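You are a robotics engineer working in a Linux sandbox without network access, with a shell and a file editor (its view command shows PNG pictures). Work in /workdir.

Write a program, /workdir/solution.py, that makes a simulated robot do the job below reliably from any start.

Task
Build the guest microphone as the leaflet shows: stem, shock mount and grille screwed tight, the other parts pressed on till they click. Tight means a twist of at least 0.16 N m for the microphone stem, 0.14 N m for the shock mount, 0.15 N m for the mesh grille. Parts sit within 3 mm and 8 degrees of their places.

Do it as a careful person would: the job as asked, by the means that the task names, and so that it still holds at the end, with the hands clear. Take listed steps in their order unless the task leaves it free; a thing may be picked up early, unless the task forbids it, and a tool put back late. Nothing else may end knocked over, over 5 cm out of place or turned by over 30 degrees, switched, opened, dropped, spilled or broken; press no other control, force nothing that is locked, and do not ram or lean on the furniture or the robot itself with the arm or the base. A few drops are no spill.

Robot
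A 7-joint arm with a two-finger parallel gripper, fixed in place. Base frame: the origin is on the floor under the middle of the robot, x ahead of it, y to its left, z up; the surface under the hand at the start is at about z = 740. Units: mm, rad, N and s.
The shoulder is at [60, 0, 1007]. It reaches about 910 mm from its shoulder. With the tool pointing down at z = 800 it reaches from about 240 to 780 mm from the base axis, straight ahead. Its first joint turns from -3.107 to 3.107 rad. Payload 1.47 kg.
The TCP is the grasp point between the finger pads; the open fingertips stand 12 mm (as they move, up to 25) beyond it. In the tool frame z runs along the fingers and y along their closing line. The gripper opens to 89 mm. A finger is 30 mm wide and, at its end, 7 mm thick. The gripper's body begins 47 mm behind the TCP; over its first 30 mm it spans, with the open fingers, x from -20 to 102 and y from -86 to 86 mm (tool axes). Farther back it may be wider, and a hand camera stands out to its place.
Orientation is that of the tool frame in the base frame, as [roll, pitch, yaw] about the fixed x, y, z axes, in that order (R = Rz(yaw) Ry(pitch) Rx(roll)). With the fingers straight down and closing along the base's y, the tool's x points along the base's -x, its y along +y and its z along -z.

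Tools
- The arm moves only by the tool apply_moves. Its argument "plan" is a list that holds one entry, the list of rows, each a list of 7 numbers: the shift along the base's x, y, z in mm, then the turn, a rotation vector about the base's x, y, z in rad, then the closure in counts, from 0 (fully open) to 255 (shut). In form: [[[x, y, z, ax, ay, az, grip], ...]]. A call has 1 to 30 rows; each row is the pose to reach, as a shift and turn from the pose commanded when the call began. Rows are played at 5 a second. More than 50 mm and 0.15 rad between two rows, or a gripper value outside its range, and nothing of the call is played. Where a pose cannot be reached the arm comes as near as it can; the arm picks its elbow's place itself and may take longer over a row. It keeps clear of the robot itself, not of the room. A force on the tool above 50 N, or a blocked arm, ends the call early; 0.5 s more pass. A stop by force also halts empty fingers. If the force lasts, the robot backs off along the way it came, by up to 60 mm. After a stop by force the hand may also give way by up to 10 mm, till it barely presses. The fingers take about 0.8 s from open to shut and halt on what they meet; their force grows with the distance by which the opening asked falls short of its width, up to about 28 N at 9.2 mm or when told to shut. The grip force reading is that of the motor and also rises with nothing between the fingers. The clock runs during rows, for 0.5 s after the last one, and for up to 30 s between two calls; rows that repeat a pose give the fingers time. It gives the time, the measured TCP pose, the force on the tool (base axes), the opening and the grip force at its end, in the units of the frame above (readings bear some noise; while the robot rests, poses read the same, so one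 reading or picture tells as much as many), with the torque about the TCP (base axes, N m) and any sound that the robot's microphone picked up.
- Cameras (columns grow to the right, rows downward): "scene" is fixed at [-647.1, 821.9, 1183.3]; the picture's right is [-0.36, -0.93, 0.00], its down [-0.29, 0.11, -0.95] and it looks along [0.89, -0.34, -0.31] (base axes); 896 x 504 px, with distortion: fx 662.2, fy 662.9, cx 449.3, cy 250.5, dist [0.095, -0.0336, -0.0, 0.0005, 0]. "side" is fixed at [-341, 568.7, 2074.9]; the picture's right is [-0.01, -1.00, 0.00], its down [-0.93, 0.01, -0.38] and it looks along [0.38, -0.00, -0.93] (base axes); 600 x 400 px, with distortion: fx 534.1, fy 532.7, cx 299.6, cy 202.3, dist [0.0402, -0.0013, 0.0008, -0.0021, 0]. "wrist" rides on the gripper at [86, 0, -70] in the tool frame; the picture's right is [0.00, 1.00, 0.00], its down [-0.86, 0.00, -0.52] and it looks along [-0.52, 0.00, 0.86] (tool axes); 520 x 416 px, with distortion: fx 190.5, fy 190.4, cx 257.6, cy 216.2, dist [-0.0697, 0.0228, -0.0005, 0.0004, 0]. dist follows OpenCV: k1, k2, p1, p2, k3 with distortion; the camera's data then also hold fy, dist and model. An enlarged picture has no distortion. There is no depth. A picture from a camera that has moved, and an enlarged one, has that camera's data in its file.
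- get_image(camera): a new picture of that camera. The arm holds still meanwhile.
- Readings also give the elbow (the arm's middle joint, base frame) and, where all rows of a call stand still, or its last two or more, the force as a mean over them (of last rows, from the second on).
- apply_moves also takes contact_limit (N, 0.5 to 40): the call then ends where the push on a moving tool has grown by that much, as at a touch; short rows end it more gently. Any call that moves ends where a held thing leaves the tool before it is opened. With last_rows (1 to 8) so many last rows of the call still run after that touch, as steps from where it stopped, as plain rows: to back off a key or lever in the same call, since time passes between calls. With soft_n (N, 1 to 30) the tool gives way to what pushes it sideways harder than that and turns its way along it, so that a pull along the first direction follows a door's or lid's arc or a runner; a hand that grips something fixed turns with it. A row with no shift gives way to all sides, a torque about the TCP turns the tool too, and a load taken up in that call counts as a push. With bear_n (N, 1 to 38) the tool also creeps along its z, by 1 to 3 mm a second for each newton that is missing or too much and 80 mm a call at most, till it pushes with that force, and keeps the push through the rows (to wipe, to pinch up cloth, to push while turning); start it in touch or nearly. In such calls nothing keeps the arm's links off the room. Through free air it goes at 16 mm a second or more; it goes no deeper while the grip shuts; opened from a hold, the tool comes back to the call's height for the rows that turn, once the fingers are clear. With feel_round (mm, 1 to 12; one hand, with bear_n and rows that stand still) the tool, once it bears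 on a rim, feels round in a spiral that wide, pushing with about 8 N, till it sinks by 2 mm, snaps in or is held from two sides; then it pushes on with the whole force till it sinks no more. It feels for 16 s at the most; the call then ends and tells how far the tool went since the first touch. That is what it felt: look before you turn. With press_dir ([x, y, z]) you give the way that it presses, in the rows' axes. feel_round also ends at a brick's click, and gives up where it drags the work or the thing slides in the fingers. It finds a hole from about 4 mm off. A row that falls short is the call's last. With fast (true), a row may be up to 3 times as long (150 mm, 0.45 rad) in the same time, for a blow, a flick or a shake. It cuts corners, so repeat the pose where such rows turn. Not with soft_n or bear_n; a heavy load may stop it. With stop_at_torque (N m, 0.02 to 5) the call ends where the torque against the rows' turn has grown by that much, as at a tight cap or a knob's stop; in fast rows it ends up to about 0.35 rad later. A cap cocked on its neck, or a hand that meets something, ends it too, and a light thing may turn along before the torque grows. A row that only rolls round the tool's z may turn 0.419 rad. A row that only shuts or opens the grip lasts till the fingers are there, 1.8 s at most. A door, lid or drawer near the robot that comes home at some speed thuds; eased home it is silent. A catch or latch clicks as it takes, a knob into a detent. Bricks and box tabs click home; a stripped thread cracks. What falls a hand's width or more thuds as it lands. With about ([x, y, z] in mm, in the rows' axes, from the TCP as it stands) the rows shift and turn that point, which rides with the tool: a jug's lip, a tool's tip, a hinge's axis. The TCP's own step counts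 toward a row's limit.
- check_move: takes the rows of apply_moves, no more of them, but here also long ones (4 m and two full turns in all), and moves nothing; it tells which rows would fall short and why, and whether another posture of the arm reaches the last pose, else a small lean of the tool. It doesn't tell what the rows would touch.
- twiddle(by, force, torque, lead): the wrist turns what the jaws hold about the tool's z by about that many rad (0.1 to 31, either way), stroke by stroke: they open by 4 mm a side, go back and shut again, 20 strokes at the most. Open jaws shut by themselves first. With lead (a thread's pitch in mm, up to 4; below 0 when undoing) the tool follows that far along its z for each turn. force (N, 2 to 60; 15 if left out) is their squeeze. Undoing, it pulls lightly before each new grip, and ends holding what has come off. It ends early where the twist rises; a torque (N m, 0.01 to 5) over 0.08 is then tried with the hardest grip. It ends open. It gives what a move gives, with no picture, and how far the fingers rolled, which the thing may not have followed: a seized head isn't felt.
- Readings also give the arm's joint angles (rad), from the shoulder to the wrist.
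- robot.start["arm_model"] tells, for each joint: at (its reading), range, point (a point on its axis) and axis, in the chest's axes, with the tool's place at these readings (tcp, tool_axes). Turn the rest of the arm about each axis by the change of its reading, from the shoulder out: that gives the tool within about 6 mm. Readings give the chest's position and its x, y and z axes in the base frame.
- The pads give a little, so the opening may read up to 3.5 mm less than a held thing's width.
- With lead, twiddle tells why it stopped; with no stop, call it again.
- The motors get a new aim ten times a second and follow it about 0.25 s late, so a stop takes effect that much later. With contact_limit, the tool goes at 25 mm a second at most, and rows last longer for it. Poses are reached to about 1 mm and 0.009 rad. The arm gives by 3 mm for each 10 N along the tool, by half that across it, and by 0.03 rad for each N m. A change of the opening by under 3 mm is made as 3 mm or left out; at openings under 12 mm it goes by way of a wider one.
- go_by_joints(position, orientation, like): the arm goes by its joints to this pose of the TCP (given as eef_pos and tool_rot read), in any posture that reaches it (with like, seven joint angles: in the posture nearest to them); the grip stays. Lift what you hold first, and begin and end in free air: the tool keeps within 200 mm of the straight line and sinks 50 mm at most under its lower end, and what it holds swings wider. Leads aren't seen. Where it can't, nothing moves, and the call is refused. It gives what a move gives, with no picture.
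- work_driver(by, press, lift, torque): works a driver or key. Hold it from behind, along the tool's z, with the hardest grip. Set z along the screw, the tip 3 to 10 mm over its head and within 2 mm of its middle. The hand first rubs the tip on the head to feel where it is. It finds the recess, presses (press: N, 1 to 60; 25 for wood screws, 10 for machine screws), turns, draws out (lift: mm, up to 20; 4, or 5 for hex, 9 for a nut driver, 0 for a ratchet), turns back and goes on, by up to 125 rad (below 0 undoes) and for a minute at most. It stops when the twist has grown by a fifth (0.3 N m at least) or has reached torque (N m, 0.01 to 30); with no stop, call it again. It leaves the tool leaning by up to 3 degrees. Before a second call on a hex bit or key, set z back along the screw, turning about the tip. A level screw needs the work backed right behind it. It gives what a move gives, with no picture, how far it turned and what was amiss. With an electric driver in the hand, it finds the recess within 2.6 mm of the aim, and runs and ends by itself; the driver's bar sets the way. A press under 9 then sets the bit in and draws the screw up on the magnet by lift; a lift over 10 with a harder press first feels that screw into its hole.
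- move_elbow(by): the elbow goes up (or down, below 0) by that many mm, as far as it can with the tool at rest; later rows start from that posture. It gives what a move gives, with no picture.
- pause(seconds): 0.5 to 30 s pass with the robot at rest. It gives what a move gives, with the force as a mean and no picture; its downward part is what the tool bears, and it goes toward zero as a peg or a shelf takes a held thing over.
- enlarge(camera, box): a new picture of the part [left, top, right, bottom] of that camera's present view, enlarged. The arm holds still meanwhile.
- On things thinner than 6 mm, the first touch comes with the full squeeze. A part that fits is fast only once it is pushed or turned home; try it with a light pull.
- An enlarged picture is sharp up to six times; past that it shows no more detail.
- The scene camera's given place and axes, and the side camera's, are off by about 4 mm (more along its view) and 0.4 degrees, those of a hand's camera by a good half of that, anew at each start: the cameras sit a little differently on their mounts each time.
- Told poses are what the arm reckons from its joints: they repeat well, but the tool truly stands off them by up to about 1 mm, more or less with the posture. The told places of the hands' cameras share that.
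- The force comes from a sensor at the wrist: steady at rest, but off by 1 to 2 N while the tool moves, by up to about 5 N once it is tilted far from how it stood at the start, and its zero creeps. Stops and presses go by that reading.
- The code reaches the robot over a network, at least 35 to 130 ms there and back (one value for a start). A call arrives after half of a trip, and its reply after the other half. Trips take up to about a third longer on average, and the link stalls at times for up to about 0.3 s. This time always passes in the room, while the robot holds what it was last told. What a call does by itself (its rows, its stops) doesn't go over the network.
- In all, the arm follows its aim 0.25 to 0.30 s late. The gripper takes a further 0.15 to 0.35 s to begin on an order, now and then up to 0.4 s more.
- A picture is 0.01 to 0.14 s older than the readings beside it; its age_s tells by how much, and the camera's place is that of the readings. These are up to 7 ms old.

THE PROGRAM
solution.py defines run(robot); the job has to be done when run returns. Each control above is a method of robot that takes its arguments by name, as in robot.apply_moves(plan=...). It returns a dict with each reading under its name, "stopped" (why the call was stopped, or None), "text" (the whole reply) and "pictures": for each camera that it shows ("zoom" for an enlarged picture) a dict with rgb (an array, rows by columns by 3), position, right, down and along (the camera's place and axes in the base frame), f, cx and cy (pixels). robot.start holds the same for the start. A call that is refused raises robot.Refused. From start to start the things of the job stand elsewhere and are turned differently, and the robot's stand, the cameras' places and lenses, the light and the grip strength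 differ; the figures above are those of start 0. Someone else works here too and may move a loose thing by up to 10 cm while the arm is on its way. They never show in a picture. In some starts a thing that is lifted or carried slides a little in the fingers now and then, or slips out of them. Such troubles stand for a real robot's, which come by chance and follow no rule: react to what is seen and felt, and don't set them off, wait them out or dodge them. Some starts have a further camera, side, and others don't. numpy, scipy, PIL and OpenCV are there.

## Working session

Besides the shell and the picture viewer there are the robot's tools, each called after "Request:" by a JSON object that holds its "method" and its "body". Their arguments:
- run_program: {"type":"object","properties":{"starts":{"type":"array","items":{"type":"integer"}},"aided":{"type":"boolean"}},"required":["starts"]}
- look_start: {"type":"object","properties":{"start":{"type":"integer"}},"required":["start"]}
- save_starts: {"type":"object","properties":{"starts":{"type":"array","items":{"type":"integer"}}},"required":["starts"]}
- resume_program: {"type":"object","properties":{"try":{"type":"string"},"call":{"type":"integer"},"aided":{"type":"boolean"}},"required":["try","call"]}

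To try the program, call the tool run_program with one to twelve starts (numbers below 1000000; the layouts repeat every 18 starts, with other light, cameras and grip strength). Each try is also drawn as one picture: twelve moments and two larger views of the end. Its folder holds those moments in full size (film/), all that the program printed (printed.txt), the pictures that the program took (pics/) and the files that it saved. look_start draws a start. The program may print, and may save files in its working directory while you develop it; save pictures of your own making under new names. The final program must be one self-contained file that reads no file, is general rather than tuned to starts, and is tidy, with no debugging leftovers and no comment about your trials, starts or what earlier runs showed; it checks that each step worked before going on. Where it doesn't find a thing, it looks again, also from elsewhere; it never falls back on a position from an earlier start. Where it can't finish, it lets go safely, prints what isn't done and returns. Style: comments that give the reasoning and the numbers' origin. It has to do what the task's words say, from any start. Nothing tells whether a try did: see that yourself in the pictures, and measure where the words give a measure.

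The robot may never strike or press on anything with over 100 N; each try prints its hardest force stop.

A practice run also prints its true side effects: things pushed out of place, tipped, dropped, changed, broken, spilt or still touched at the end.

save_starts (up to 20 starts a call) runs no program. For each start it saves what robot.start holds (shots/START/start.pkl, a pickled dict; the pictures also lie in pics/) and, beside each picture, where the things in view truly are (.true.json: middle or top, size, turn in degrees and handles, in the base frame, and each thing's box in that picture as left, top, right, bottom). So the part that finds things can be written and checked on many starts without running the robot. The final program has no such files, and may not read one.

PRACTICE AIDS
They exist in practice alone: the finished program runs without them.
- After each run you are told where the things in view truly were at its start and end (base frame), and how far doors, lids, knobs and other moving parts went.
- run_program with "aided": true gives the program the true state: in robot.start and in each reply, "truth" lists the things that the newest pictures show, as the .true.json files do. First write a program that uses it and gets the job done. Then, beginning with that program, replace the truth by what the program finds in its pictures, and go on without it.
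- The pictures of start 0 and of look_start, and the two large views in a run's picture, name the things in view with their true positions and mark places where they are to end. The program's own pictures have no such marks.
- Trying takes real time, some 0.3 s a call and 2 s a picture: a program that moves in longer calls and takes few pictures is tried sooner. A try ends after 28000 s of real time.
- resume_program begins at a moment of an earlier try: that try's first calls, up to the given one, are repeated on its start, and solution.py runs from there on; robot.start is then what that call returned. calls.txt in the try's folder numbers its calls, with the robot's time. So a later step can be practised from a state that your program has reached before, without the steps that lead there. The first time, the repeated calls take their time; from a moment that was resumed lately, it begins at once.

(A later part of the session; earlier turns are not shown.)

```bash
cd /workdir; cat src/a_geometry.py src/b_things.py
```

```text
from collections import Counter, namedtuple
from contextlib import suppress
from copy import copy
from dataclasses import dataclass
from functools import cached_property
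from itertools import product

import cv2
import numpy as np
from numpy.linalg import inv
from scipy.spatial.transform import Rotation


class Setback(Exception):
    """A step did not work out; the caller may look again and retry."""


class Cramped(Setback):
    """The arm stopped short of the robot's own body."""


class Slipped(Setback):
    """The part has left the fingers."""


# ----------------------------------------------------------------------------------------------
# Poses: 4 x 4 matrices in mm, one or a stack of them
# ----------------------------------------------------------------------------------------------

EX, EY, UP = np.eye(3)


def pose(position=(0, 0, 0), turn=(0, 0, 0)):
    """The pose at a position, turned by a rotation vector."""
    position, turn = np.broadcast_arrays(np.asarray(position, float), np.asarray(turn, float))
    result = np.zeros(position.shape[:-1] + (4, 4))
    matrices = Rotation.from_rotvec(np.array(turn).reshape(-1, 3)).as_matrix()
    result[..., :3, :3] = matrices.reshape(turn.shape + (3,))
    result[..., :3, 3] = position
    result[..., 3, 3] = 1
    return result


def turned(axis, angles):
    return pose(turn=np.multiply.outer(angles, axis))


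def shifted(frame, shift):
    return pose(shift) @ frame


def place_of(frame):
    return frame[..., :3, 3]


def axis_of(frame):
    return frame[..., :3, 2]


def heading_of(frame):
    return np.arctan2(frame[..., 1, 0], frame[..., 0, 0])


def tilt_of(frame):
    return np.arccos(np.clip(frame[..., 2, 2], -1, 1))


def carry(frame, points):
    """Points given in a frame (or in each of a stack of frames), in the frame's parent."""
    return points @ np.swapaxes(frame[..., :3, :3], -1, -2) + frame[..., None, :3, 3]


def step_between(start, end):
    """Shift and rotation vector, in the base's axes, that lead from one pose to another."""
    turn = end[..., :3, :3] @ np.swapaxes(start[..., :3, :3], -1, -2)
    vector = Rotation.from_matrix(turn.reshape(-1, 3, 3)).as_rotvec().reshape(turn.shape[:-1])
    return np.concatenate([place_of(end) - place_of(start), vector], axis=-1)


def stepped(start, step):
    result = pose(turn=step[..., 3:]) @ start
    result[..., :3, 3] = place_of(start) + step[..., :3]
    return result


def length(vectors):
    return np.linalg.norm(vectors, axis=-1)


def unit(vectors):
    return vectors / np.maximum(length(vectors), 1e-9)[..., None]


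def wrapped(angles):
    return (angles + np.pi) % (2 * np.pi) - np.pi


def full_circle(count):
    return np.arange(count) * 2 * np.pi / count


def grid(*axes):
    return np.stack(np.meshgrid(*axes, indexing="ij"), axis=-1).reshape(-1, len(axes))


def midpoints(span, spacing):
    """Evenly spread fractions of a span, about one for each spacing."""
    count = max(1, round(span / spacing))
    return (np.arange(count) + 0.5) / count


# ----------------------------------------------------------------------------------------------
# Shapes: one description serves to see a thing and to keep clear of it
# ----------------------------------------------------------------------------------------------

BOARD, WOOD, STEEL, BLACK, GREY, WHITE, BLUE, GOLD, ORANGE, CAVITY = range(10)


class Loft:
    """A rectangular core (none, for a round thing), swept up z with a changing radius round it.

    The profile lists (radius, height, colour of the surface that ends there), from the middle of
    the underside to the middle of the top. A hole is drawn as a dark disc over its mouth.
    """

    def __init__(self, profile, core=(0, 0), at=(0, 0, 0), turn=(0, 0, 0)):
        self.frame, self.core = pose(at, turn), np.array(core, float)
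        self.corners = np.array([(0, profile[0][1])] + [corner[:2] for corner in profile], float)
        self.colours = [corner[2] for corner in profile]
        self.inner, self.outward = self._ring()
        along = unit(np.diff(self.corners, axis=0))
        self.normals = [self.outward * rise - UP * spread for spread, rise in along]

    def moved(self, shift):
        other = copy(self)
        other.frame = shifted(self.frame, shift)
        return other

    def _ring(self):
        """Points round the core, and the outward direction at each."""
        inner, angles = [], []
        signs = np.array([[1, 1], [-1, 1], [-1, -1], [1, -1], [1, 1]])
        for quarter, (here, onward) in enumerate(zip(signs * self.core, signs[1:] * self.core)):
            side = np.linspace(here, onward, int(length(onward - here) / 2) + 1)[1:]
            inner += [here] * 17 + list(side)
            angles += list(quarter + np.arange(17) / 16) + [quarter + 1] * len(side)
        angles, flat = np.array(angles) * np.pi / 2, np.zeros(len(angles))
        return np.c_[inner, flat], np.c_[np.cos(angles), np.sin(angles), flat]

    def _rim(self, index):
        radius, height = self.corners[index]
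        return self.inner * (radius > 0) + self.outward * radius + UP * height

    def _rows(self, band, spacing):
        low, high = self._rim(band), self._rim(band + 1)
        return [low + (high - low) * t for t in midpoints(length(high - low).max(), spacing)]

    @staticmethod
    def _thinned(row, spacing):
        along = np.append(0, np.cumsum(length(np.diff(row, axis=0))))
        return np.searchsorted(along, midpoints(along[-1], spacing) * along[-1])

    def _placed(self, points, directions, *numbers):
        columns = [carry(self.frame, points)] + [d @ self.frame[:3, :3].T for d in directions]
        return np.column_stack(columns + [np.broadcast_to(n, len(points)) for n in numbers])

    def spots(self, spacing):
        """Surface samples as rows of point, normal, colour and area."""
        for band, colour in enumerate(self.colours):
            rows = self._rows(band, spacing)
            width = length(self._rim(band + 1) - self._rim(band)).mean() / len(rows)
            for row in rows:
                keep = self._thinned(row, spacing)
                area = width * length(np.diff(row, axis=0)).sum() / len(keep)
                yield self._placed(row[keep], [self.normals[band][keep]], colour, area)

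    def edges(self, spacing):
        """Edge samples as rows of point, tangent, the two faces' normals, and whether the edge
        shows as a line when it is not on the outline."""
        for index in range(1, len(self.colours)):
            rim, below, above = self._rim(index), self.normals[index - 1], self.normals[index]
            keep = self._thinned(rim, min(spacing, 0.35 * (self.corners[index, 0] + self.core[0])))
            marked = self.colours[index - 1] != self.colours[index] or below[0] @ above[0] < 0.3
            tangents = np.cross(UP, self.outward[keep])
            yield self._placed(rim[keep], [tangents, below[keep], above[keep]], marked)
        for band, normals in enumerate(self.normals):
            if self.corners[band + 1, 1] - self.corners[band, 1] > 2.5:  # a wall can be an outline
                bends = length(np.roll(normals, -1, axis=0) - normals) > 1e-6
                tangents = unit(self._rim(band + 1) - self._rim(band))[bends]
                faces = [normals[bends], np.roll(normals, -1, axis=0)[bends]]
                for row in self._rows(band, spacing):
                    yield self._placed(row[bends], [tangents, *faces], False)

    def distance(self, points):
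        """Distance from the solid, below zero inside it."""
        local = carry(inv(self.frame), points)
        beyond = np.abs(local[:, :2]) - self.core
        radial = length(np.maximum(beyond, 0)) + np.minimum(beyond.max(1), 0)
        least = np.full(len(points), np.inf)
        for (r0, z0), (r1, z1) in zip(self.corners, self.corners[1:]):
            if z1 > z0:
                height = np.clip(local[:, 2], z0, z1)
                aside = radial - np.interp(height, (z0, z1), (r0, r1))
                over = local[:, 2] - height
                least = np.minimum(least, np.where(over, np.hypot(aside.clip(0), over), aside))
        return least


def block(size, colour, top=None, **placing):
    """A box that stands on its origin."""
    profile = [(0.2, 0, colour), (0.2, size[2], colour), (0, size[2], top or colour)]
    return Loft(profile, core=np.array(size[:2]) / 2 - 0.2, **placing)


def farthest_out(points):
    """The points that stand out in some direction; they span the outline from any side."""
    directions = np.random.default_rng(0).normal(size=(400, 3))
    return np.unique(points[np.argmax(directions @ points.T, axis=1)], axis=0)


class Shape:
    def __init__(self, *lofts, spacing=2.5):
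        self.lofts = lofts
        spots = np.concatenate([row for loft in lofts for row in loft.spots(spacing)])
        outside = spots[:, :3] + 0.3 * spots[:, 3:6]  # leave out what another piece covers
        spots = spots[np.min([loft.distance(outside) for loft in lofts], axis=0) > 0]
        # 300 spots, drawn by area, are enough to score a pose by its colours.
        draw = np.random.default_rng(0).choice(len(spots), 300, p=spots[:, 7] / spots[:, 7].sum())
        self.spots, self.normals = spots[draw, :3], spots[draw, 3:6]
        self.colours = spots[draw, 6].astype(int)
        edges = [np.concatenate(list(loft.edges(spacing))) for loft in lofts]
        self.hulls = [farthest_out(rows[:, :3]) for rows in edges]
        edges = np.concatenate(edges)
        self.edges, self.tangents, self.before, self.after = np.split(edges[:, :12], 4, axis=1)
        self.marked = edges[:, 12] > 0
        self.centre = (self.edges.min(0) + self.edges.max(0)) / 2
        self.radius = length(self.edges - self.centre).max()
        self.extremes = farthest_out(self.edges)

    def distance(self, frame, points, horizon):
        """Distance of points from the shape; beyond the horizon, from the ball round it."""
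        local = carry(inv(frame), points.reshape(-1, 3))
        least = length(local - self.centre) - self.radius
        near = least < horizon
        least[near] = np.min([loft.distance(local[near]) for loft in self.lofts], axis=0)
        return least.reshape(points.shape[:-1])


# ----------------------------------------------------------------------------------------------
# The things. Sizes in mm are measured from close pictures.
# ----------------------------------------------------------------------------------------------

TABLE_Z = 740.0
BOARD_Z = 746.0
BOARD_SIZE = np.array([580.0, 260.0])
STUD_AT = np.array([28.0, 0.0, 0.0])  # on the foot
SOCKET_AT = np.array([-48.0, 0.0, 0.0])

BOARD_SHAPE = Shape(block((*BOARD_SIZE, BOARD_Z - TABLE_Z), BOARD), spacing=8)
HOLDER_SHAPE = Shape(block((32, 40, 16), GREY))
LEAFLET_SHAPE = Shape(block((420, 306, 1), WHITE, at=(0, 76.5, 132.5), turn=EX * np.pi / 3),
                      spacing=8)
FOOT_SHAPE = Shape(
    Loft([(24, 0, BLACK), (26, 4, BLACK), (26, 15, BLACK), (25, 18, BLACK), (0, 18, GREY)],
         core=(54, 26)),
    block((18, 26, 16), BLACK, top=WHITE, at=SOCKET_AT + UP * 18),
    block((4.7, 12.8, 0.05), WHITE, top=BLACK, at=SOCKET_AT + UP * 34),
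    Loft([(3.75, 18, STEEL), (3.75, 28, STEEL), (3, 29, STEEL), (0, 29, WHITE)], at=STUD_AT))
STEM_SHAPE = Shape(Loft([
    (15, 0, STEEL), (15, 19.5, STEEL), (8, 19.5, STEEL), (8, 56, STEEL), (11, 56, STEEL),
    (11, 60, STEEL), (3.75, 60, STEEL), (3.75, 70, STEEL), (0, 70, STEEL)]))
MOUNT_SHAPE = Shape(Loft([
    (15, 0, BLACK), (15, 14, BLACK), (29, 14, BLACK), (29, 43, BLACK), (28, 44, BLACK),
    (23, 44, GREY), (0, 44, BLACK)]))
BODY_SHAPE = Shape(Loft([
    (19, 0, BLUE), (21, 2, BLUE), (21, 34, BLUE), (21, 36, STEEL), (21, 71, BLUE), (21, 80, STEEL),
    (17.5, 80, BLUE), (17.5, 87, STEEL), (3.5, 87, STEEL), (3.5, 95, GOLD), (0, 95, GOLD)]))
CAPSULE_SHAPE = Shape(Loft([
    (4, 0, BLACK), (11, 0, GOLD), (11.5, 0.5, GOLD), (11.5, 21, GOLD), (10.5, 22, GOLD),
    (9, 22, GOLD), (0, 22, WHITE)]), spacing=1.8)
GRILLE_SHAPE = Shape(Loft([
    (18, 0, BLACK), (21, 0, STEEL), (21, 8, STEEL), (21.5, 39, GREY), (19.5, 45, STEEL),
    (0, 46, WHITE)]))
FOAM_SHAPE = Shape(Loft([
    (22, 0, CAVITY), (26.7, 0, ORANGE), (28.7, 2, ORANGE), (28.7, 45, ORANGE), (28, 50, ORANGE),
    (25.7, 54.5, ORANGE), (19, 57.3, ORANGE), (0, 58, ORANGE)]))
SCREEN_SHAPE = Shape(
    block((4, 12, 16), STEEL),
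    block((12.5, 16, 26.5), BLACK, at=UP * 16),
    Loft([(2.75, 42.5, STEEL), (2.75, 142, STEEL), (0, 142, STEEL)]),
    Loft([(35, -4, GREY), (39, -4, BLACK), (40, -3, BLACK), (40, 3, BLACK), (39, 4, BLACK),
          (35, 4, BLACK), (0, 4, GREY)], at=UP * 182, turn=EY * np.pi / 2))


def stances(shape, *turns):
    """The shape turned in these ways, with its middle at the origin."""
    return np.concatenate([np.reshape(turn, (-1, 4, 4)) for turn in turns]) @ pose(-shape.centre)


@dataclass(eq=False)
class Thing:
    name: str
    shape: Shape
    stances: np.ndarray = None  # the ways in which it may be found resting, in the board's axes
    blob: float = 0.0  # radius of the patch of its colours that it makes from above
    shake: tuple = (4, 4, 3, 0.12, 0.12, 0.12)  # how far off (mm, rad) a guess at its pose may be
    pose: np.ndarray = None  # None while its place is not known

    @property
    def centre(self):
        return carry(self.pose, self.shape.centre[None])[0]


# A way to take a part: the width between the pads, the height on its axis at which they take it,
# the turns about that axis (in half turns; at 0 they close along its y), and how far the
# fingertips may reach past that point.
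Grip = namedtuple("Grip", "width waist spins reaches", defaults=((0,), (12, 8.5, 5)))


@dataclass(eq=False)
class Part(Thing):
    seat: np.ndarray = None  # where the middle of its underside belongs, on the foot
    entry: float = 0.0  # how far over that it first meets what it goes on
    rest: float = 0.0  # how far over it the part comes to rest, till it is screwed or pressed
    grips: tuple = ()  # the first is the usual one, the others are for when it lies awkwardly
    round: bool = True
    twist: float = 0.0  # that makes it tight (N m); none for a part that clicks
    lead: float = 0.0  # of its thread
    crown: float = 0.0  # the height of the face on which fingertips can press it
    pin: float = 0.0  # the room that they leave between them there
    squeeze: float = 0.0  # the opening that holds it; shut for all but the soft foam


def round_part(name, shape, blob, seat, **facts):
    """A part that may stand, lean over an edge of the board, stand on its head or lie."""
    quarters, sixteenths = turned(UP, full_circle(4)), turned(UP, full_circle(16))
    turns = (np.eye(4), quarters @ turned(EY, 0.25), turned(EY, np.pi),
             sixteenths @ turned(EY, np.pi / 2))
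    return Part(name, shape, stances(shape, *turns), blob, seat=STUD_AT + UP * seat, **facts)


def make_parts():
    """The parts in the leaflet's order. Pads reach 12 mm past the waist, which leaves the
    fingertips 4 mm or more short of what the part goes on."""
    return [
        round_part("microphone stem", STEM_SHAPE, 18, seat=18, entry=11, rest=4.5,
                   grips=(Grip(30, 16), Grip(16, 38)), twist=0.16, lead=1.25),
        round_part("shock mount", MOUNT_SHAPE, 29, seat=78, entry=10, rest=4.5,
                   grips=(Grip(58, 24),), twist=0.14, lead=1.25),
        round_part("microphone body", BODY_SHAPE, 28, seat=96, entry=26, rest=2,
                   grips=(Grip(42, 58), Grip(42, 40), Grip(42, 20)), crown=87, pin=16),
        round_part("microphone capsule", CAPSULE_SHAPE, 12, seat=183, entry=8, rest=3,
                   grips=(Grip(23, 16),), crown=22),
        round_part("mesh grille", GRILLE_SHAPE, 21, seat=176, entry=29, rest=3.5,
                   grips=(Grip(43, 26),), twist=0.15, lead=1.0),
        round_part("foam cover", FOAM_SHAPE, 29, seat=178.5, entry=43.5, rest=2,
                   grips=(Grip(58, 42),), crown=58, squeeze=50),
        # It is taken by the faces of its disc or, if it has fallen flat, by the sides of its plug.
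        Part("pop screen", SCREEN_SHAPE, stances(SCREEN_SHAPE, turned(UP, full_circle(24)[:12])),
             18, (4, 4, 0.5, 0.01, 0.01, 0.15), seat=SOCKET_AT + UP * 18.5, entry=15.5, rest=3,
             grips=(Grip(8, 206, (0.5, -0.5)), Grip(16, 31, (0, 1), (4, 1, -2))), round=False,
             crown=222),
    ]


CELL = 4.0  # of the maps from above, which cover all that the arm can reach
MAP_CORNER = np.array([-900.0, -900.0])
MAP = np.pad(grid(*[np.arange(480) * CELL] * 2) + MAP_CORNER, [(0, 0), (0, 1)]).reshape(480, 480, 3)
CLUTTER_Z = TABLE_Z + 110  # unknown things count as this high; a heap of cloth is about 90


class Room:
    """Where things are believed to be."""

    def __init__(self):
        self.board = Thing("work board", BOARD_SHAPE)
        self.foot = Thing("microphone foot", FOOT_SHAPE)
        self.leaflet = Thing("leaflet", LEAFLET_SHAPE,
                             stances(LEAFLET_SHAPE, turned(UP, np.linspace(-0.6, 0.6, 11))), 0,
                             (15, 15, 0, 0, 0, 0.08))
        self.holder = Thing("pop screen's holder", HOLDER_SHAPE)
        # Lying flat, it is placed by the patch that its plug makes, and turned to suit the disc.
        flat = turned(UP, full_circle(72)) @ turned(EY, np.pi / 2) @ pose(-UP * 26)
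        self.fallen_screen = Thing("pop screen", SCREEN_SHAPE, flat, 11, (2, 2, 2, 0.02, 0.02, 0.02))
        self.parts = make_parts()
        self.built = []  # the parts that are home
        self.clutter = np.full(MAP.shape[:2], 1000.0)  # distance from anything unknown

    def known(self, but=()):
        things = [self.foot, self.leaflet, self.holder, *self.parts]
        return [thing for thing in things if thing.pose is not None and thing not in but]

    def home(self, part):
        return self.foot.pose @ pose(part.seat)

    def near_home(self, part):
        return length((part.centre - place_of(self.home(part)))[:2]) < 30

    def place_foot(self, frame):
        self.foot.pose = frame
        for part in self.built:
            part.pose = None if frame is None else self.home(part)

    def assembly(self):
        """The foot with all that is built on it, as one thing to look for."""
        shape = Shape(*FOOT_SHAPE.lofts,
                      *[loft.moved(part.seat) for part in self.built for loft in part.shape.lofts])
        return Thing(self.foot.name, shape, stances(shape, turned(UP, full_circle(24))), 55,
                     (10, 10, 0, 0, 0, 0.15))

    def on_board(self, points):
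        """Points in the board's frame: x along it, y away from the robot."""
        return carry(inv(self.board.pose), points.reshape(-1, 3)).reshape(points.shape)

    def beyond_board(self, points):
        """How far points lie outside the board's edge; below zero over the board."""
        return (np.abs(self.on_board(points)[..., :2]) - BOARD_SIZE / 2).max(-1)

    def height(self, points):
        """Of points over the table or the board."""
        return points[..., 2] - np.where(self.beyond_board(points) < 0, BOARD_Z, TABLE_Z)

    def settled(self, shape, poses):
        """The poses, raised or lowered till the shape rests on the table or the board."""
        return shifted(poses, -self.height(carry(poses, shape.extremes)).min(-1)[..., None] * UP)

    def distance(self, points, ignore=(), horizon=30):
        """Distance of points from the nearest thing that stands on the table or the board."""
        cells = ((points[..., :2] - MAP_CORNER) / CELL).round().astype(int).clip(0, len(MAP) - 1)
        least = np.hypot(self.clutter[cells[..., 0], cells[..., 1]],
                         (points[..., 2] - CLUTTER_Z).clip(0))
        for thing in self.known(ignore):
            least = np.minimum(least, thing.shape.distance(thing.pose, points, horizon))
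        return least
```

```bash
cd /workdir; cat src/c_arm.py
```

```text
# ----------------------------------------------------------------------------------------------
# The arm
# ----------------------------------------------------------------------------------------------

FULL_OPENING = 89.0
FINGER_HALF_WIDTH = 15.0
HAND_DOWN = turned(EY, np.pi)  # fingers down; the camera is on the -x side and looks along +x
SAFE_Z = 1040.0  # TCP height at which the fingertips pass 10 mm or more over the leaflet


def tip_reach(opening):
    """How far the fingertips stand beyond the TCP: 12 mm open, 25 shut, on 55 mm links."""
    return np.sqrt(55.0 ** 2 - (opening / 2 - 9.0) ** 2) - 30.0


def box_points(x, y, z, spacing):
    """Points on the faces of a box with the given ranges."""
    axes = [np.linspace(a, b, int(np.ceil(abs(b - a) / spacing)) + 1) for a, b in (x, y, z)]
    points = grid(*axes)
    return points[np.any((points == points.min(0)) | (points == points.max(0)), axis=1)]


def gripper_pieces(opening):
    """The gripper's outside in the tool frame, from the data sheet and from pictures of it."""
    tip, pad = tip_reach(opening), opening / 2
    width = (-FINGER_HALF_WIDTH, FINGER_HALF_WIDTH)
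    finger = np.concatenate([box_points(width, (pad, pad + 7), (tip - 16, tip), 8),
                             grid([-5, 5], [pad + 14], [tip - 20, tip - 9]),  # a rib on its back
                             box_points(width, (pad, pad + 14), (tip - 60, tip - 28), 16)])
    knuckle = box_points((-12, 12), (pad + 14, 57 + opening / 3), (-90, tip - 60), 24)
    palm = box_points((-25, 25), (-52, 52), (-75, -47), 26)
    return [finger, finger * [1, -1, 1], knuckle, knuckle * [1, -1, 1], palm]


def hand_points(opening):
    return np.concatenate([
        *gripper_pieces(opening),
        box_points((-38, 38), (-52, 52), (-150, -95), 28),  # housing
        box_points((-58, -38), (-16, 16), (-119, -80), 20),  # the box on its back
        box_points((-38, 38), (-58, 58), (-200, -170), 39),  # flange and its plug
        box_points((72, 104), (-17, 17), (-102, -60), 17),  # camera
        box_points((50, 80), (-15, 15), (-135, -115), 30),  # its bracket
    ])


LINK_RADII = np.array([55.0] * 7 + [60, 55, 48])
# A mast stands on the robot at about (-105, 170). The upper arm meets it with the first joint at
# 1.85, and turns of the hand can add 0.3 to what is planned.
MAST_SIDE = 1.55


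class Kinematics:
    """The arm's joints, for many poses at once, with the elbow upright (third joint at zero)."""

    def __init__(self, start):
        model = start["arm_model"]
        chest = pose(start["chest position"])
        chest[:3, :3] = np.transpose(start["chest axes"])
        tool = pose(model["tcp"])
        tool[:3, :3] = np.transpose(model["tool_axes"])
        self.tool = chest @ tool
        self.readings = np.array(model["at"])
        self.points = carry(chest, np.array(model["point"]))
        self.axes = unit(np.array(model["axis"]) @ chest[:3, :3].T)
        # Plans stay off the stops, the stretched elbow and the straight wrist (sixth joint at
        # zero), where the wrist would flip.
        self.low, self.high = (np.array(model["range"]) + [0.08, -0.08]).T
        self.low[3], self.low[5] = 0.45, 0.25

    def forward(self, joints):
        """Tool poses, and a point and the direction of each joint's axis."""
        frame = np.tile(np.eye(4), (len(joints), 1, 1))
        points, axes = [], []
        for point, axis, change in zip(self.points, self.axes, (joints - self.readings).T):
            points.append(carry(frame, point[None])[:, 0])
            axes.append(frame[:, :3, :3] @ axis)
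            frame = frame @ pose(point) @ turned(axis, change) @ pose(-point)
        return frame @ self.tool, np.stack(points, axis=1), np.stack(axes, axis=1)

    def follow(self, tools, seed):
        """Joint angles near the seed for each tool pose (damped least squares), and which fit."""
        joints = np.array(np.broadcast_to(seed, (len(tools), 7)))
        joints[:, 0] += joints[:, 2]
        joints[:, 2] = 0
        scale = np.array([1 / 300] * 3 + [1] * 3)  # 300 mm weigh as much as a radian
        active = np.arange(len(tools))
        for _ in range(40):
            reached, points, axes = self.forward(joints[active])
            error = step_between(reached, tools[active]) * scale
            far = length(error) > 5e-4
            if not far.any():
                return joints, np.ones(len(tools), bool)
            levers = np.cross(axes, place_of(reached)[:, None] - points)
            jacobian = (np.concatenate([levers, axes], axis=2) * scale)[far]
            jacobian[:, 2] = 0
            normal = jacobian @ np.swapaxes(jacobian, 1, 2) + 1e-3 * np.eye(7)
            change = np.linalg.solve(normal, jacobian @ error[far, :, None])[..., 0]
            active = active[far]
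            joints[active] += change / np.maximum(1, np.abs(change).max(1, keepdims=True) / 0.4)
        return joints, ~np.isin(np.arange(len(tools)), active)

    def solve(self, tools):
        """Joint angles for each tool pose, and which of them are usable."""
        away = place_of(tools) - 250 * axis_of(tools) - self.points[0]  # shoulder to wrist
        seed = np.tile([0.0, 0.3, 0.0, 1.7, 0.0, 1.2, 0.0], (len(tools), 1))
        seed[:, 0] = np.arctan2(away[:, 1], away[:, 0])
        seed[:, 6] = wrapped(seed[:, 0] - heading_of(tools))
        joints, fits = self.follow(tools, seed)
        joints[:, [0, 4, 6]] = wrapped(joints[:, [0, 4, 6]])
        return joints, fits & np.all((joints > self.low) & (joints < self.high), axis=1)

    def link_centres(self, joints):
        """Centres of balls that hold the forearm, the elbow and the wrist."""
        tools, points, axes = self.forward(joints)
        forearm = [points[:, 5] - axes[:, 4] * back for back in range(0, 350, 57)]
        return np.stack(forearm + [points[:, 3], points[:, 6],
                                   place_of(tools) - 240 * axis_of(tools)], axis=1)


class Arm:
    """Moves the hand through what is known of the room, and keeps the last readings."""

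    def __init__(self, robot, room):
        self.robot, self.room = robot, room
        self.kinematics = Kinematics(robot.start)
        self.asked_opening = FULL_OPENING
        self.held = None  # the part in the fingers
        self.hold = None  # its pose in the tool frame
        self.held_width = 0.0
        self.clicked = False  # since this was last cleared
        self.read(robot.start)

    def read(self, reply):
        self.reply = reply
        turn = Rotation.from_euler("xyz", reply["tool_rot"]).as_rotvec()
        self.tool = pose(reply["eef_pos"], turn)
        self.joints = np.array(reply["joint angles"])
        self.opening = reply["gripper_width"]
        heard = str(reply.get("heard"))  # a push fit snaps going in, and pops coming out
        self.clicked = (self.clicked or "snap" in heard or "click" in heard) and "pop" not in heard
        if self.held:
            self.held.pose = self.tool @ self.hold

    def take_hold(self, part, hold):
        self.held, self.hold = part, hold
        part.pose = self.tool @ hold

    def play(self, steps, **options):
        """Runs rows (shift and turn from here) and tells whether a stop ended them."""
        closure = np.clip(255 * (1 - self.asked_opening / FULL_OPENING), 0, 255)
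        rows = [[*map(float, step), float(closure)] for step in steps]
        try:
            self.read(self.robot.apply_moves(plan=[rows], **options))
        except self.robot.Refused as refusal:
            raise Setback(f"a move was refused ({refusal})") from refusal
        stop = self.reply["stopped"] or ""
        if self.held and self.opening < self.held_width / 2:
            self.held = None
            raise Slipped("it slipped out of the fingers")
        if self.held and "left the tool" in stop:
            raise Slipped("the pads no longer feel it")
        if "robot's body" in stop:
            raise Cramped("the arm came too near the robot's body")
        if "passed its limit" in stop or "blocked" in stop:
            raise Setback("the hand met something")
        return bool(stop)

    def set_opening(self, opening):
        self.asked_opening = min(opening, FULL_OPENING)
        self.play(np.zeros((1, 6)))

    def bear(self, force, rows, **options):
        """Presses down with a force for so many rows."""
        self.play(np.zeros((rows, 6)), bear_n=force, press_dir=[0, 0, -1], **options)

    def relax(self, force):
        """Takes off such a push. The arm's aim then lies about 0.75 mm a newton deeper than the
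        hand; a stop by force on the way up brings the two together again."""
        self.play(np.outer(np.linspace(0.075, 0.75, 10) * force, [0, 0, 1, 0, 0, 0]),
                  contact_limit=force / 2)

    def right_elbow(self, slack):
        """The elbow drifts aside as the hand turns. Past the slack (mm), it is put upright."""
        joints, _ = self.kinematics.follow(self.tool[None], self.joints)
        if length(self.kinematics.forward(joints)[1][0, 3] - self.reply["elbow"]) > slack:
            with suppress(self.robot.Refused):
                self.read(self.robot.move_elbow(by=80))

    def glide(self, *legs):
        """Runs along chains of close poses, easing off at the end of each chain."""
        path, stalls = np.concatenate([self._eased(leg) for leg in legs]), 0
        while len(path):
            if stalls or len(path) > 8:
                self.right_elbow(15 if self.joints[0] > MAST_SIDE - 0.2 else 45)
            steps = step_between(self.tool, path[:30 if not stalls else 2])
            # Rotation vectors jump at half a turn, so a call ends short of that.
            count = int(np.argmax(np.append(length(steps[:, 3:]) > 2.4, True)))
            try:
                self.play(steps[:count])
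            except Cramped:  # go on from there in short calls, with the elbow raised between them
                stalls += 1
                if stalls > 2:
                    raise
                left = step_between(self.tool, path[:count])
                path = path[np.argmin(length(left[:, :3]) + 300 * length(left[:, 3:])):]
                continue
            if length(place_of(self.tool) - place_of(path[count - 1])) > 12:
                raise Setback("the arm fell short of its aim")
            path = path[count:]

    @staticmethod
    def _eased(leg):
        steps = step_between(leg[:-1], leg[1:])
        # A row may go 50 mm and 0.15 rad; the rest is room for the arm's lag.
        cost = np.maximum(length(steps[:, :3]) / 45, length(steps[:, 3:]) / 0.115) + 1e-9
        along = np.append(0, np.cumsum(cost))
        paces = np.array([0.5] + [1.0] * max(0, int(np.ceil(along[-1] - 1.3))) + [0.6, 0.2])
        marks = np.interp(np.cumsum(paces) / paces.sum() * along[-1], along, np.arange(len(leg)))
        index = np.minimum(marks.astype(int), len(steps) - 1)
        return stepped(leg[index], steps[index] * (marks - index)[:, None])

    def slide(self, target):
        """A straight move."""
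        self.glide(np.stack([self.tool, target]))

    def feel(self, target, pace=20.0, force=3.5):
        """A straight move, by pace mm a row, that ends at a touch; tells whether it did.

        The force reads up to 2 N off on the move, so a lighter touch could not be trusted.
        """
        step = step_between(self.tool, target)
        count = int(np.clip(np.ceil(max(length(step[:3]) / pace, length(step[3:]) / 0.1)), 1, 30))
        return self.play(np.outer(np.arange(1, count + 1) / count, step), contact_limit=force)

    def moving_points(self):
        points = hand_points(self.opening)
        if self.held:
            shape = self.held.shape
            points = np.r_[points, carry(self.hold, np.r_[shape.extremes, shape.spots[:100]])]
        return points

    def gaps(self, tools, joints, points, ignore=()):
        """For each pose: the gaps between things and the arm, which carries these points in its
        tool frame, and the arm's least height over the table."""
        room, ignore = self.room, (*ignore, self.held)
        links, hand = self.kinematics.link_centres(joints), carry(tools, points)
        column = length(hand[..., :2] - self.kinematics.points[0, :2]) - 75  # the arm's own foot
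        gaps = np.c_[room.distance(links, ignore, horizon=90) - LINK_RADII,
                     np.minimum(room.distance(hand, ignore), column)]
        return gaps, np.minimum((room.height(links) - LINK_RADII).min(1), room.height(hand).min(1))

    def ranked(self, paths, points, margin, ignore=(), merits=0.0):
        """Of short paths (a stack of stacks of poses), those that the arm can follow with a
        margin to all things. First come those with most air round them and least travel."""
        keep = np.flatnonzero(self.room.height(carry(paths, points)).min(axis=(1, 2)) > 1.5)
        if len(keep):
            joints, usable = self.kinematics.solve(paths[keep].reshape(-1, 4, 4))
            usable = usable.reshape(len(keep), -1).all(1)
            keep, joints = keep[usable], joints.reshape(len(keep), -1, 7)[usable]
        if not len(keep):
            return paths[keep]
        gaps, heights = self.gaps(paths[keep].reshape(-1, 4, 4), joints.reshape(-1, 7), points, ignore)
        gaps, heights = gaps.reshape(len(keep), -1), heights.reshape(len(keep), -1)
        free = (gaps.min(1) > margin) & (heights.min(1) > 1.5)
        cost = (np.sqrt(((30 - gaps).clip(0) ** 2).sum(1)) / 10
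                + 2 * length(joints[:, 0] - self.joints)
                + 10 * (np.abs(joints[..., 6]).max(1) - 2.4).clip(0)  # the last joint near its stop
                + 60 * (joints[..., 0].max(1) - MAST_SIDE).clip(0)
                - np.broadcast_to(merits, len(paths))[keep])
        return paths[keep[free][np.argsort(cost[free])]]

    def climb(self, tool, joints, points, inward):
        """The way up from a pose, perhaps sloping towards the robot, as far as it is in reach
        and has 12 mm of air (or, less a little, as much as at its foot). Gives poses and joints."""
        slope = UP + inward * unit((self.kinematics.points[0] - place_of(tool)) * (1, 1, 0))
        tools = shifted(tool, np.outer(np.arange(0, 460, 10), slope))
        joints, fits = self.kinematics.follow(tools, joints)
        gaps = self.gaps(tools, joints, points)[0].min(1)
        good = fits & (joints[:, 3] > 0.4) & (gaps >= min(12, gaps[0] - 2))
        count = 1 + np.argmin(np.append(good[1:], False))
        return tools[:count], joints[:count]

    def route(self, target):
        """Legs of the lowest free way to a pose: up, across by the joints, down. Or None."""
        kinematics, points = self.kinematics, self.moving_points()
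        ends = (self.tool, self.joints), (target, kinematics.solve(target[None])[0][0])
        lowest = min(self.tool[2, 3], target[2, 3])
        for slopes in product((0, 0.7), repeat=2):
            climbs = [self.climb(*end, points, slope) for end, slope in zip(ends, slopes)]
            for level in lowest + np.arange(0, 400, 30):
                (up, first), (down, last) = (
                    (tools[:count], joints[count - 1]) for tools, joints in climbs
                    for count in [max(1, np.sum(tools[:, 2, 3] < level + 5))])
                middle = np.linspace(first, last, int(np.abs(last - first).max() / 0.03) + 2)
                across = kinematics.forward(middle)[0]
                # Across, the hand keeps 18 mm of air (less only near an end that has less), and
                # stays over the height of loose parts, since one may have been moved unseen.
                gaps, heights = self.gaps(across, middle, points)
                gaps, way = gaps.min(1), np.abs(middle - first).max(1)
                needed = np.minimum(gaps[0] - 1 + 25 * way, gaps[-1] - 1 + 25 * (way[-1] - way))
                if np.all(gaps >= np.clip(needed, 3, 18)) and heights.min() > 64:
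                    across[0], across[-1] = up[-1], down[-1]
                    return [leg for leg in (up, across, down[::-1]) if len(leg) > 1]
        return None

    def allows(self, poses):
        """Asks the robot whether it can follow these poses without meeting itself."""
        rows, turn = [], np.zeros(3)
        for step in step_between(self.tool, poses):  # past half a turn, keep the way round
            ways = step[3:] + np.outer((0, -2 * np.pi), unit(step[3:]))
            turn = ways[np.argmin(length(ways - turn))]
            rows.append([*map(float, step[:3]), *map(float, turn), 0.0])
        try:
            return "fall short" not in self.robot.check_move(plan=[rows])["text"]
        except self.robot.Refused:
            return False

    def go_to_first(self, paths):
        """Goes to the start of the first of these paths to which there is a way; gives that path,
        or None."""
        for path in paths[:8]:
            legs = self.route(path[0])
            if legs:
                way = np.concatenate(legs)
                if self.allows(np.r_[way[np.linspace(0, len(way) - 1, 16).astype(int)], path]):
                    self.glide(*legs)
                    return path
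        return None
```

```bash
cd /workdir; cat src/d_vision.py
```

```text
# ----------------------------------------------------------------------------------------------
# Seeing
# ----------------------------------------------------------------------------------------------

# Colours as measured on the things: log of red over green, of blue over green and of brightness,
# each less that of the board in the same light; then the spread of each.
PALETTE = np.array([
    [0.01, 0.00, -0.10, 0.045, 0.03, 0.35],  # BOARD
    [0.47, -0.08, 0.20, 0.035, 0.035, 0.30],  # WOOD
    [0.33, 0.10, 0.15, 0.08, 0.06, 0.35],  # STEEL
    [0.34, 0.14, -0.65, 0.09, 0.05, 0.22],  # BLACK
    [0.33, 0.12, -0.20, 0.06, 0.05, 0.18],  # GREY
    [0.37, 0.09, 0.55, 0.04, 0.05, 0.22],  # WHITE
    [0.06, 0.38, -0.10, 0.07, 0.07, 0.30],  # BLUE
    [0.38, -0.38, -0.10, 0.12, 0.14, 0.40],  # GOLD
    [0.76, -0.38, 0.00, 0.07, 0.12, 0.25],  # ORANGE
    [0.78, -0.25, -0.65, 0.08, 0.12, 0.20],  # CAVITY
], np.float32)


def camera_pose(picture):
    frame = pose(picture["position"])
    frame[:3, :3] = np.transpose([picture[axis] for axis in ("right", "down", "along")])
    return frame


class View:
    """An enlarged (so undistorted) picture, and the camera's pose."""

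    def __init__(self, picture, tint=None):
        # Logarithms make contrasts the same in light and shade; the 20 keeps black's grain down.
        self.logs = cv2.GaussianBlur(np.log(picture["rgb"].astype(np.float32) + 20), (0, 0), 0.9)
        self.focal, self.middle = picture["f"], np.array([picture["cx"], picture["cy"]])
        self.frame = camera_pose(picture)
        self.tint = tint  # the board's colour in this camera

    @cached_property
    def tones(self):
        red, green, blue = np.moveaxis(self.logs, 2, 0)
        return np.dstack([red - green, blue - green, (red + green + blue) / 3])

    @property
    def green(self):
        """The board whatever the colour cast: its red is about 0.33 and its blue 0.17 under."""
        return (self.tones[..., 0] < -0.18) & (self.tones[..., 1] < -0.04)

    @cached_property
    def likeness(self):
        """For each pixel and colour, how much more it is like that than like the ground."""
        fits = np.dstack([np.exp(-0.5 * (((self.tones - self.tint - row[:3]) / row[3:]) ** 2).sum(2))
                          for row in PALETTE])
        rivals = fits[..., [BOARD, WOOD]].sum(2, keepdims=True) * (np.arange(len(PALETTE)) > WOOD)
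        return fits / (fits + rivals + 0.04)

    @property
    def eye(self):
        return place_of(self.frame)

    def local(self, points):
        return (points - self.eye) @ self.frame[:3, :3]

    def pixels(self, points):
        local = self.local(points)
        return self.middle + self.focal * local[..., :2] / np.maximum(local[..., 2:], 1)

    def sample(self, image, pixels):
        """An image's values at a 2-D array of pixels; NaN where they fall outside."""
        return cv2.remap(image, pixels.astype(np.float32), None, cv2.INTER_LINEAR,
                         borderMode=cv2.BORDER_CONSTANT, borderValue=[np.nan] * 4)


def hidden(points, eye, things):
    """Which of the points lie behind these things, as seen from the eye."""
    strides = np.r_[1.5, 3, 5, np.arange(8, 40, 4), np.arange(40, 300, 7)]
    rays = points[:, None] + unit(eye - points)[:, None] * strides[:, None]
    covered = np.zeros(len(points), bool)
    for thing in things:
        covered |= thing.shape.distance(thing.pose, rays, 0).min(1) < -0.5
    return covered


def visible_edges(thing, view, others):
    """Indices of the edge samples that should show in this view."""
    shape = thing.shape
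    towards = unit(carry(inv(thing.pose), view.eye[None]) - shape.edges)
    faces = ((shape.before * towards).sum(1) > 0) * 1 + ((shape.after * towards).sum(1) > 0)
    chosen = np.flatnonzero((faces == 1) | (faces == 2) & shape.marked)
    # Edges that run towards the eye crowd together in the picture: thin them out to match.
    crosswise = np.cumsum(length(np.cross(shape.tangents, towards))[chosen])
    chosen = chosen[np.diff(np.floor(crosswise), prepend=0) > 0]
    return chosen[~hidden(carry(thing.pose, shape.edges[chosen]), view.eye, [thing, *others])]


def edge_misses(view, points, tangents, reach):
    """Looks for the picture's edge within reach (mm) across each of these edge samples.

    Gives for those in the picture: the points, how far off the edge lies (mm), how clear it is
    (0 to 1), and the direction in which the point would have to go.
    """
    pixels = view.pixels(points)
    along = unit(view.pixels(points + 0.1 * tangents) - pixels)
    across = along[:, ::-1] * [1, -1]
    local = view.local(points)
    per_mm = view.focal / local[:, 2]
    offsets = np.linspace(-1, 1, 25) * np.maximum(reach * per_mm, 2.5)[:, None]
    line = pixels[:, None] + across[:, None] * offsets[..., None]
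    along = along * np.maximum(0.6 * per_mm, 1)[:, None]  # a mean over 3 mm evens the mesh out
    slope = sum(side * view.sample(view.logs, line + (side * across + aside * along)[:, None])
                for side in (-1, 1) for aside in range(-2, 3)) / 5
    inside = np.isfinite(slope).all(axis=(1, 2))
    strength = np.nan_to_num(length(slope))
    # Steps of 0.15 (in logs, over 2 px) are well above the board's lines and the wood's grain.
    clear = strength[:, 1:-1] ** 2 / (strength[:, 1:-1] ** 2 + 0.15 ** 2)
    peaks = (strength[:, 1:-1] >= strength[:, :-2]) & (strength[:, 1:-1] > strength[:, 2:])
    nearness = np.exp(-0.7 * np.linspace(-1, 1, 25)[1:-1] ** 2)
    rows, best = np.arange(len(points)), np.argmax(clear * peaks * nearness, axis=1)
    a, b, c = (strength[rows, best + k] for k in range(3))
    between = np.clip(0.5 * (c - a) / np.maximum(2 * b - a - c, 1e-6), -0.5, 0.5)
    miss = (offsets[rows, best + 1] + between * (offsets[:, 1] - offsets[:, 0])) / per_mm
    way = np.c_[across, -(across * local[:, :2]).sum(1) / local[:, 2]] @ view.frame[:3, :3].T
    return points[inside], miss[inside], (clear * peaks)[rows, best][inside], way[inside]


Fit = namedtuple("Fit", "support count correction")


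def fit_edges(thing, views, spread, others=(), reaches=(5, 4, 3, 2, 1.3, 1.3), camera_spread=0):
    """Moves the thing's pose till its edges lie on those of the pictures.

    The spread tells how far it may be off (shift in mm, turn in rad; 0 holds it). With a camera
    spread, the camera's seat on the hand is fitted too and the views are corrected. Gives the
    share of the edge samples that were found in place (none if too few are in view to tell),
    their count, and the correction of the camera.
    """
    spreads = np.r_[spread, np.broadcast_to(camera_spread, 6)]
    moved, correction, support = np.zeros(12), np.eye(4), 0.0
    for reach in reaches:
        rows, misses, clears = [], [], []
        for view in views:
            chosen = visible_edges(thing, view, others)
            if not len(chosen):
                continue
            points, miss, clear, way = edge_misses(
                view, carry(thing.pose, thing.shape.edges[chosen]),
                thing.shape.tangents[chosen] @ thing.pose[:3, :3].T, reach)
            seen_way = way @ view.frame[:3, :3]
            rows.append(np.c_[way, np.cross(points - thing.centre, way),
                              -seen_way, -np.cross(view.local(points), seen_way)] * spreads)
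            misses.append(miss)
            clears.append(clear)
        if sum(map(len, misses)) < 12:
            return Fit(0.0, 0, correction)
        rows, misses, clears = map(np.concatenate, (rows, misses, clears))
        step = np.zeros(12)
        for _ in range(4):  # reweighted least squares, so that stray edges count for little
            weights = clears / (1 + ((misses - rows @ step) / (0.3 * reach)) ** 2)
            normal = rows.T @ (rows * weights[:, None]) + np.eye(12)
            step = np.linalg.solve(normal, rows.T @ (weights * misses) - moved)
        support = np.mean(clears * np.exp(-((misses - rows @ step) / 0.8) ** 2))
        moved, step, centre = moved + step, step * spreads, thing.centre
        thing.pose = pose(centre + step[:3], step[3:6]) @ pose(-centre) @ thing.pose
        correction = correction @ pose(step[6:9], step[9:])
        for view in views:
            view.frame = view.frame @ pose(step[6:9], step[9:])
    return Fit(support, len(misses), correction)


def hulls_of(things):
    return [carry(thing.pose, hull) for thing in things for hull in thing.shape.hulls]


def blanked(view, image, hulls):
    """A copy of an image of the view, with NaN where the solids round these point sets show."""
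    mask = np.zeros(image.shape[:2], np.uint8)
    for points in hulls:
        points = points[view.local(points)[:, 2] > 10]
        if len(points) > 2:
            cv2.fillConvexPoly(mask, cv2.convexHull(view.pixels(points).astype(np.int32)), 1)
    image = image.astype(np.float32)
    image[cv2.dilate(mask, np.ones((5, 5), np.uint8)) > 0] = np.nan
    return image


def from_above(views, images, height):
    """The images as maps of a level plane; NaN where one does not show it."""
    return np.array([view.sample(image, view.pixels(MAP + UP * height))
                     for view, image in zip(views, images)])


def known_mean(values, weights=1.0, axis=0, slack=1e-6):
    """A weighted mean that passes over NaN; slack pulls it to zero where little is known."""
    weights = weights * np.isfinite(values)
    return (np.nan_to_num(values) * weights).sum(axis) / (weights.sum(axis) + slack)


def green_patch(views):
    """Pose and size of the rectangle round the largest green patch on the table, or None."""
    maps = from_above(views, [view.green.astype(np.float32) for view in views], BOARD_Z)
    mask = (np.nan_to_num(maps).max(0) > 0.5).astype(np.uint8)
    mask = cv2.morphologyEx(mask, cv2.MORPH_OPEN, np.ones((3, 3), np.uint8))
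    count, labels, stats, _ = cv2.connectedComponentsWithStats(mask)
    if count < 2 or stats[1:, cv2.CC_STAT_AREA].max() * CELL ** 2 < 0.1 * BOARD_SIZE.prod():
        return None
    cells = MAP[labels == 1 + np.argmax(stats[1:, cv2.CC_STAT_AREA])]
    middle, size, degrees = cv2.minAreaRect(cells[:, :2].astype(np.float32))
    frame = pose((*middle, TABLE_Z), UP * np.radians(degrees + 90 * (size[0] < size[1])))
    if frame[:2, 1] @ middle < 0:  # its y shall point away from the robot
        frame = frame @ turned(UP, np.pi)
    return frame, np.sort(size)[::-1]


def colour_scores(shape, poses, view, likeness):
    """How well each pose has the thing's colours inside its outline, and not just outside.

    Gives the scores (1 at best) and the share of the thing that the view shows.
    """
    def look_up(points, colours):
        column, row = np.moveaxis(view.pixels(carry(poses, points)).round().astype(int), -1, 0)
        inside = (row >= 0) & (row < len(likeness)) & (column >= 0) & (column < likeness.shape[1])
        return np.where(inside, likeness[row * inside, column * inside, colours], np.nan)

    towards = unit(carry(inv(poses), view.eye[None])[:, 0] - shape.centre)
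    facing = (towards @ shape.normals.T).clip(0)
    within = look_up(shape.spots, shape.colours)
    first = unit(np.cross(towards, (0.8, 0.6, 0.1)))
    outward = (np.cos(full_circle(20))[:, None] * first[:, None]
               + np.sin(full_circle(20))[:, None] * np.cross(towards, first)[:, None])
    halo = shape.extremes[np.argmax(outward @ shape.extremes.T, axis=2)]
    halo = halo + outward * (2.5 + shape.radius / 25)
    sides = np.roll(halo, -1, axis=1) - halo
    around = np.concatenate([look_up(halo + sides * t, -1) for t in (0.1, 0.3, 0.5, 0.7, 0.9)], 1)
    scores = (known_mean(within, facing, axis=1)
              - known_mean(around, np.tile(length(sides), 5), axis=1))
    return scores, known_mean(np.isfinite(within), facing, axis=1)


class Search:
    """Looks for one thing in a set of views, leaving out where some other things show.

    Patches of its colours give places; there each stance is scored by colour, the best are shaken
    into better poses, and their edges decide.
    """

    def __init__(self, thing, views, room, left_out=()):
        self.thing, self.shape, self.views, self.room = thing, thing.shape, views, room
        self.images = []
        for view in views:  # with a last layer for any of its colours
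            any_colour = view.likeness[..., np.unique(self.shape.colours)].max(2)
            image = np.dstack([view.likeness, any_colour])
            self.images.append(blanked(view, image, hulls_of(left_out)))

    def colour(self, poses):
        scores, shares = np.swapaxes([colour_scores(self.shape, poses, view, image)
                                      for view, image in zip(self.views, self.images)], 0, 1)
        return known_mean(scores, shares ** 2, slack=0.1)

    def places(self, allowed):
        """The likeliest of the map's allowed cells: patches of its colours and about its size."""
        height = BOARD_Z + min(self.shape.centre[2], 18)
        layers = [image[..., -1].copy() for image in self.images]
        plan, size = known_mean(from_above(self.views, layers, height)), self.thing.blob / CELL
        blobs = (cv2.GaussianBlur(plan, (0, 0), 0.6 * size)
                 - cv2.GaussianBlur(plan, (0, 0), 1.5 * size))
        peaks = allowed & (blobs > 0.04) & (blobs == cv2.dilate(blobs, np.ones((7, 7), np.uint8)))
        return MAP[peaks][np.argsort(-blobs[peaks])[:5]]

    def guesses(self, places, offsets):
        """Rough poses at these places: the best standing, lying and upside-down ones."""
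        kinds = np.round(tilt_of(self.thing.stances) / (np.pi / 2))
        found = []
        for place in places:
            poses = pose(place + offsets, UP * heading_of(self.room.board.pose))[:, None]
            poses = self.room.settled(self.shape, poses @ self.thing.stances)
            scores = self.colour(poses.reshape(-1, 4, 4)).reshape(poses.shape[:2])
            order = np.argsort(-scores.max(0))
            for kind in np.unique(kinds):
                found += [(scores[:, k].max(), poses[scores[:, k].argmax(), k])
                          for k in order[kinds[order] == kind][:2]]
        found.sort(key=lambda entry: -entry[0])
        return [self.shaken(guess) for score, guess in found[:7] if score > 0.5 * found[0][0]]

    def shaken(self, guess):
        """Moves a pose to the mean of the best of many near ones, in narrowing rounds."""
        random = np.random.default_rng(0)

        def moved(steps):
            centre = carry(guess, self.shape.centre[None])[0]
            poses = pose(centre + steps[..., :3], steps[..., 3:]) @ pose(-centre) @ guess
            return self.room.settled(self.shape, poses)

        for width in (1, 0.6, 0.3):
            steps = random.normal(size=(100, 6)) * self.thing.shake * width
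            guess = moved(steps[np.argsort(-self.colour(moved(steps)))[:12]].mean(0))
        return guess

    def best(self, guesses):
        """The merit (colour score plus share of edges found) and the pose of the best guess."""
        others, results = self.room.known(but=[self.thing]), [(0.0, None)]
        for guess in guesses:
            trial = Thing(self.thing.name, self.shape, pose=guess)
            support = fit_edges(trial, self.views, self.thing.shake, others).support
            doubt = 0.1 * (tilt_of(trial.pose) > 2.4)  # parts are seldom left on their heads
            merit = self.colour(trial.pose[None])[0] + support - doubt
            results.append((merit, trial.pose))
        return max(results, key=lambda result: result[0])
```

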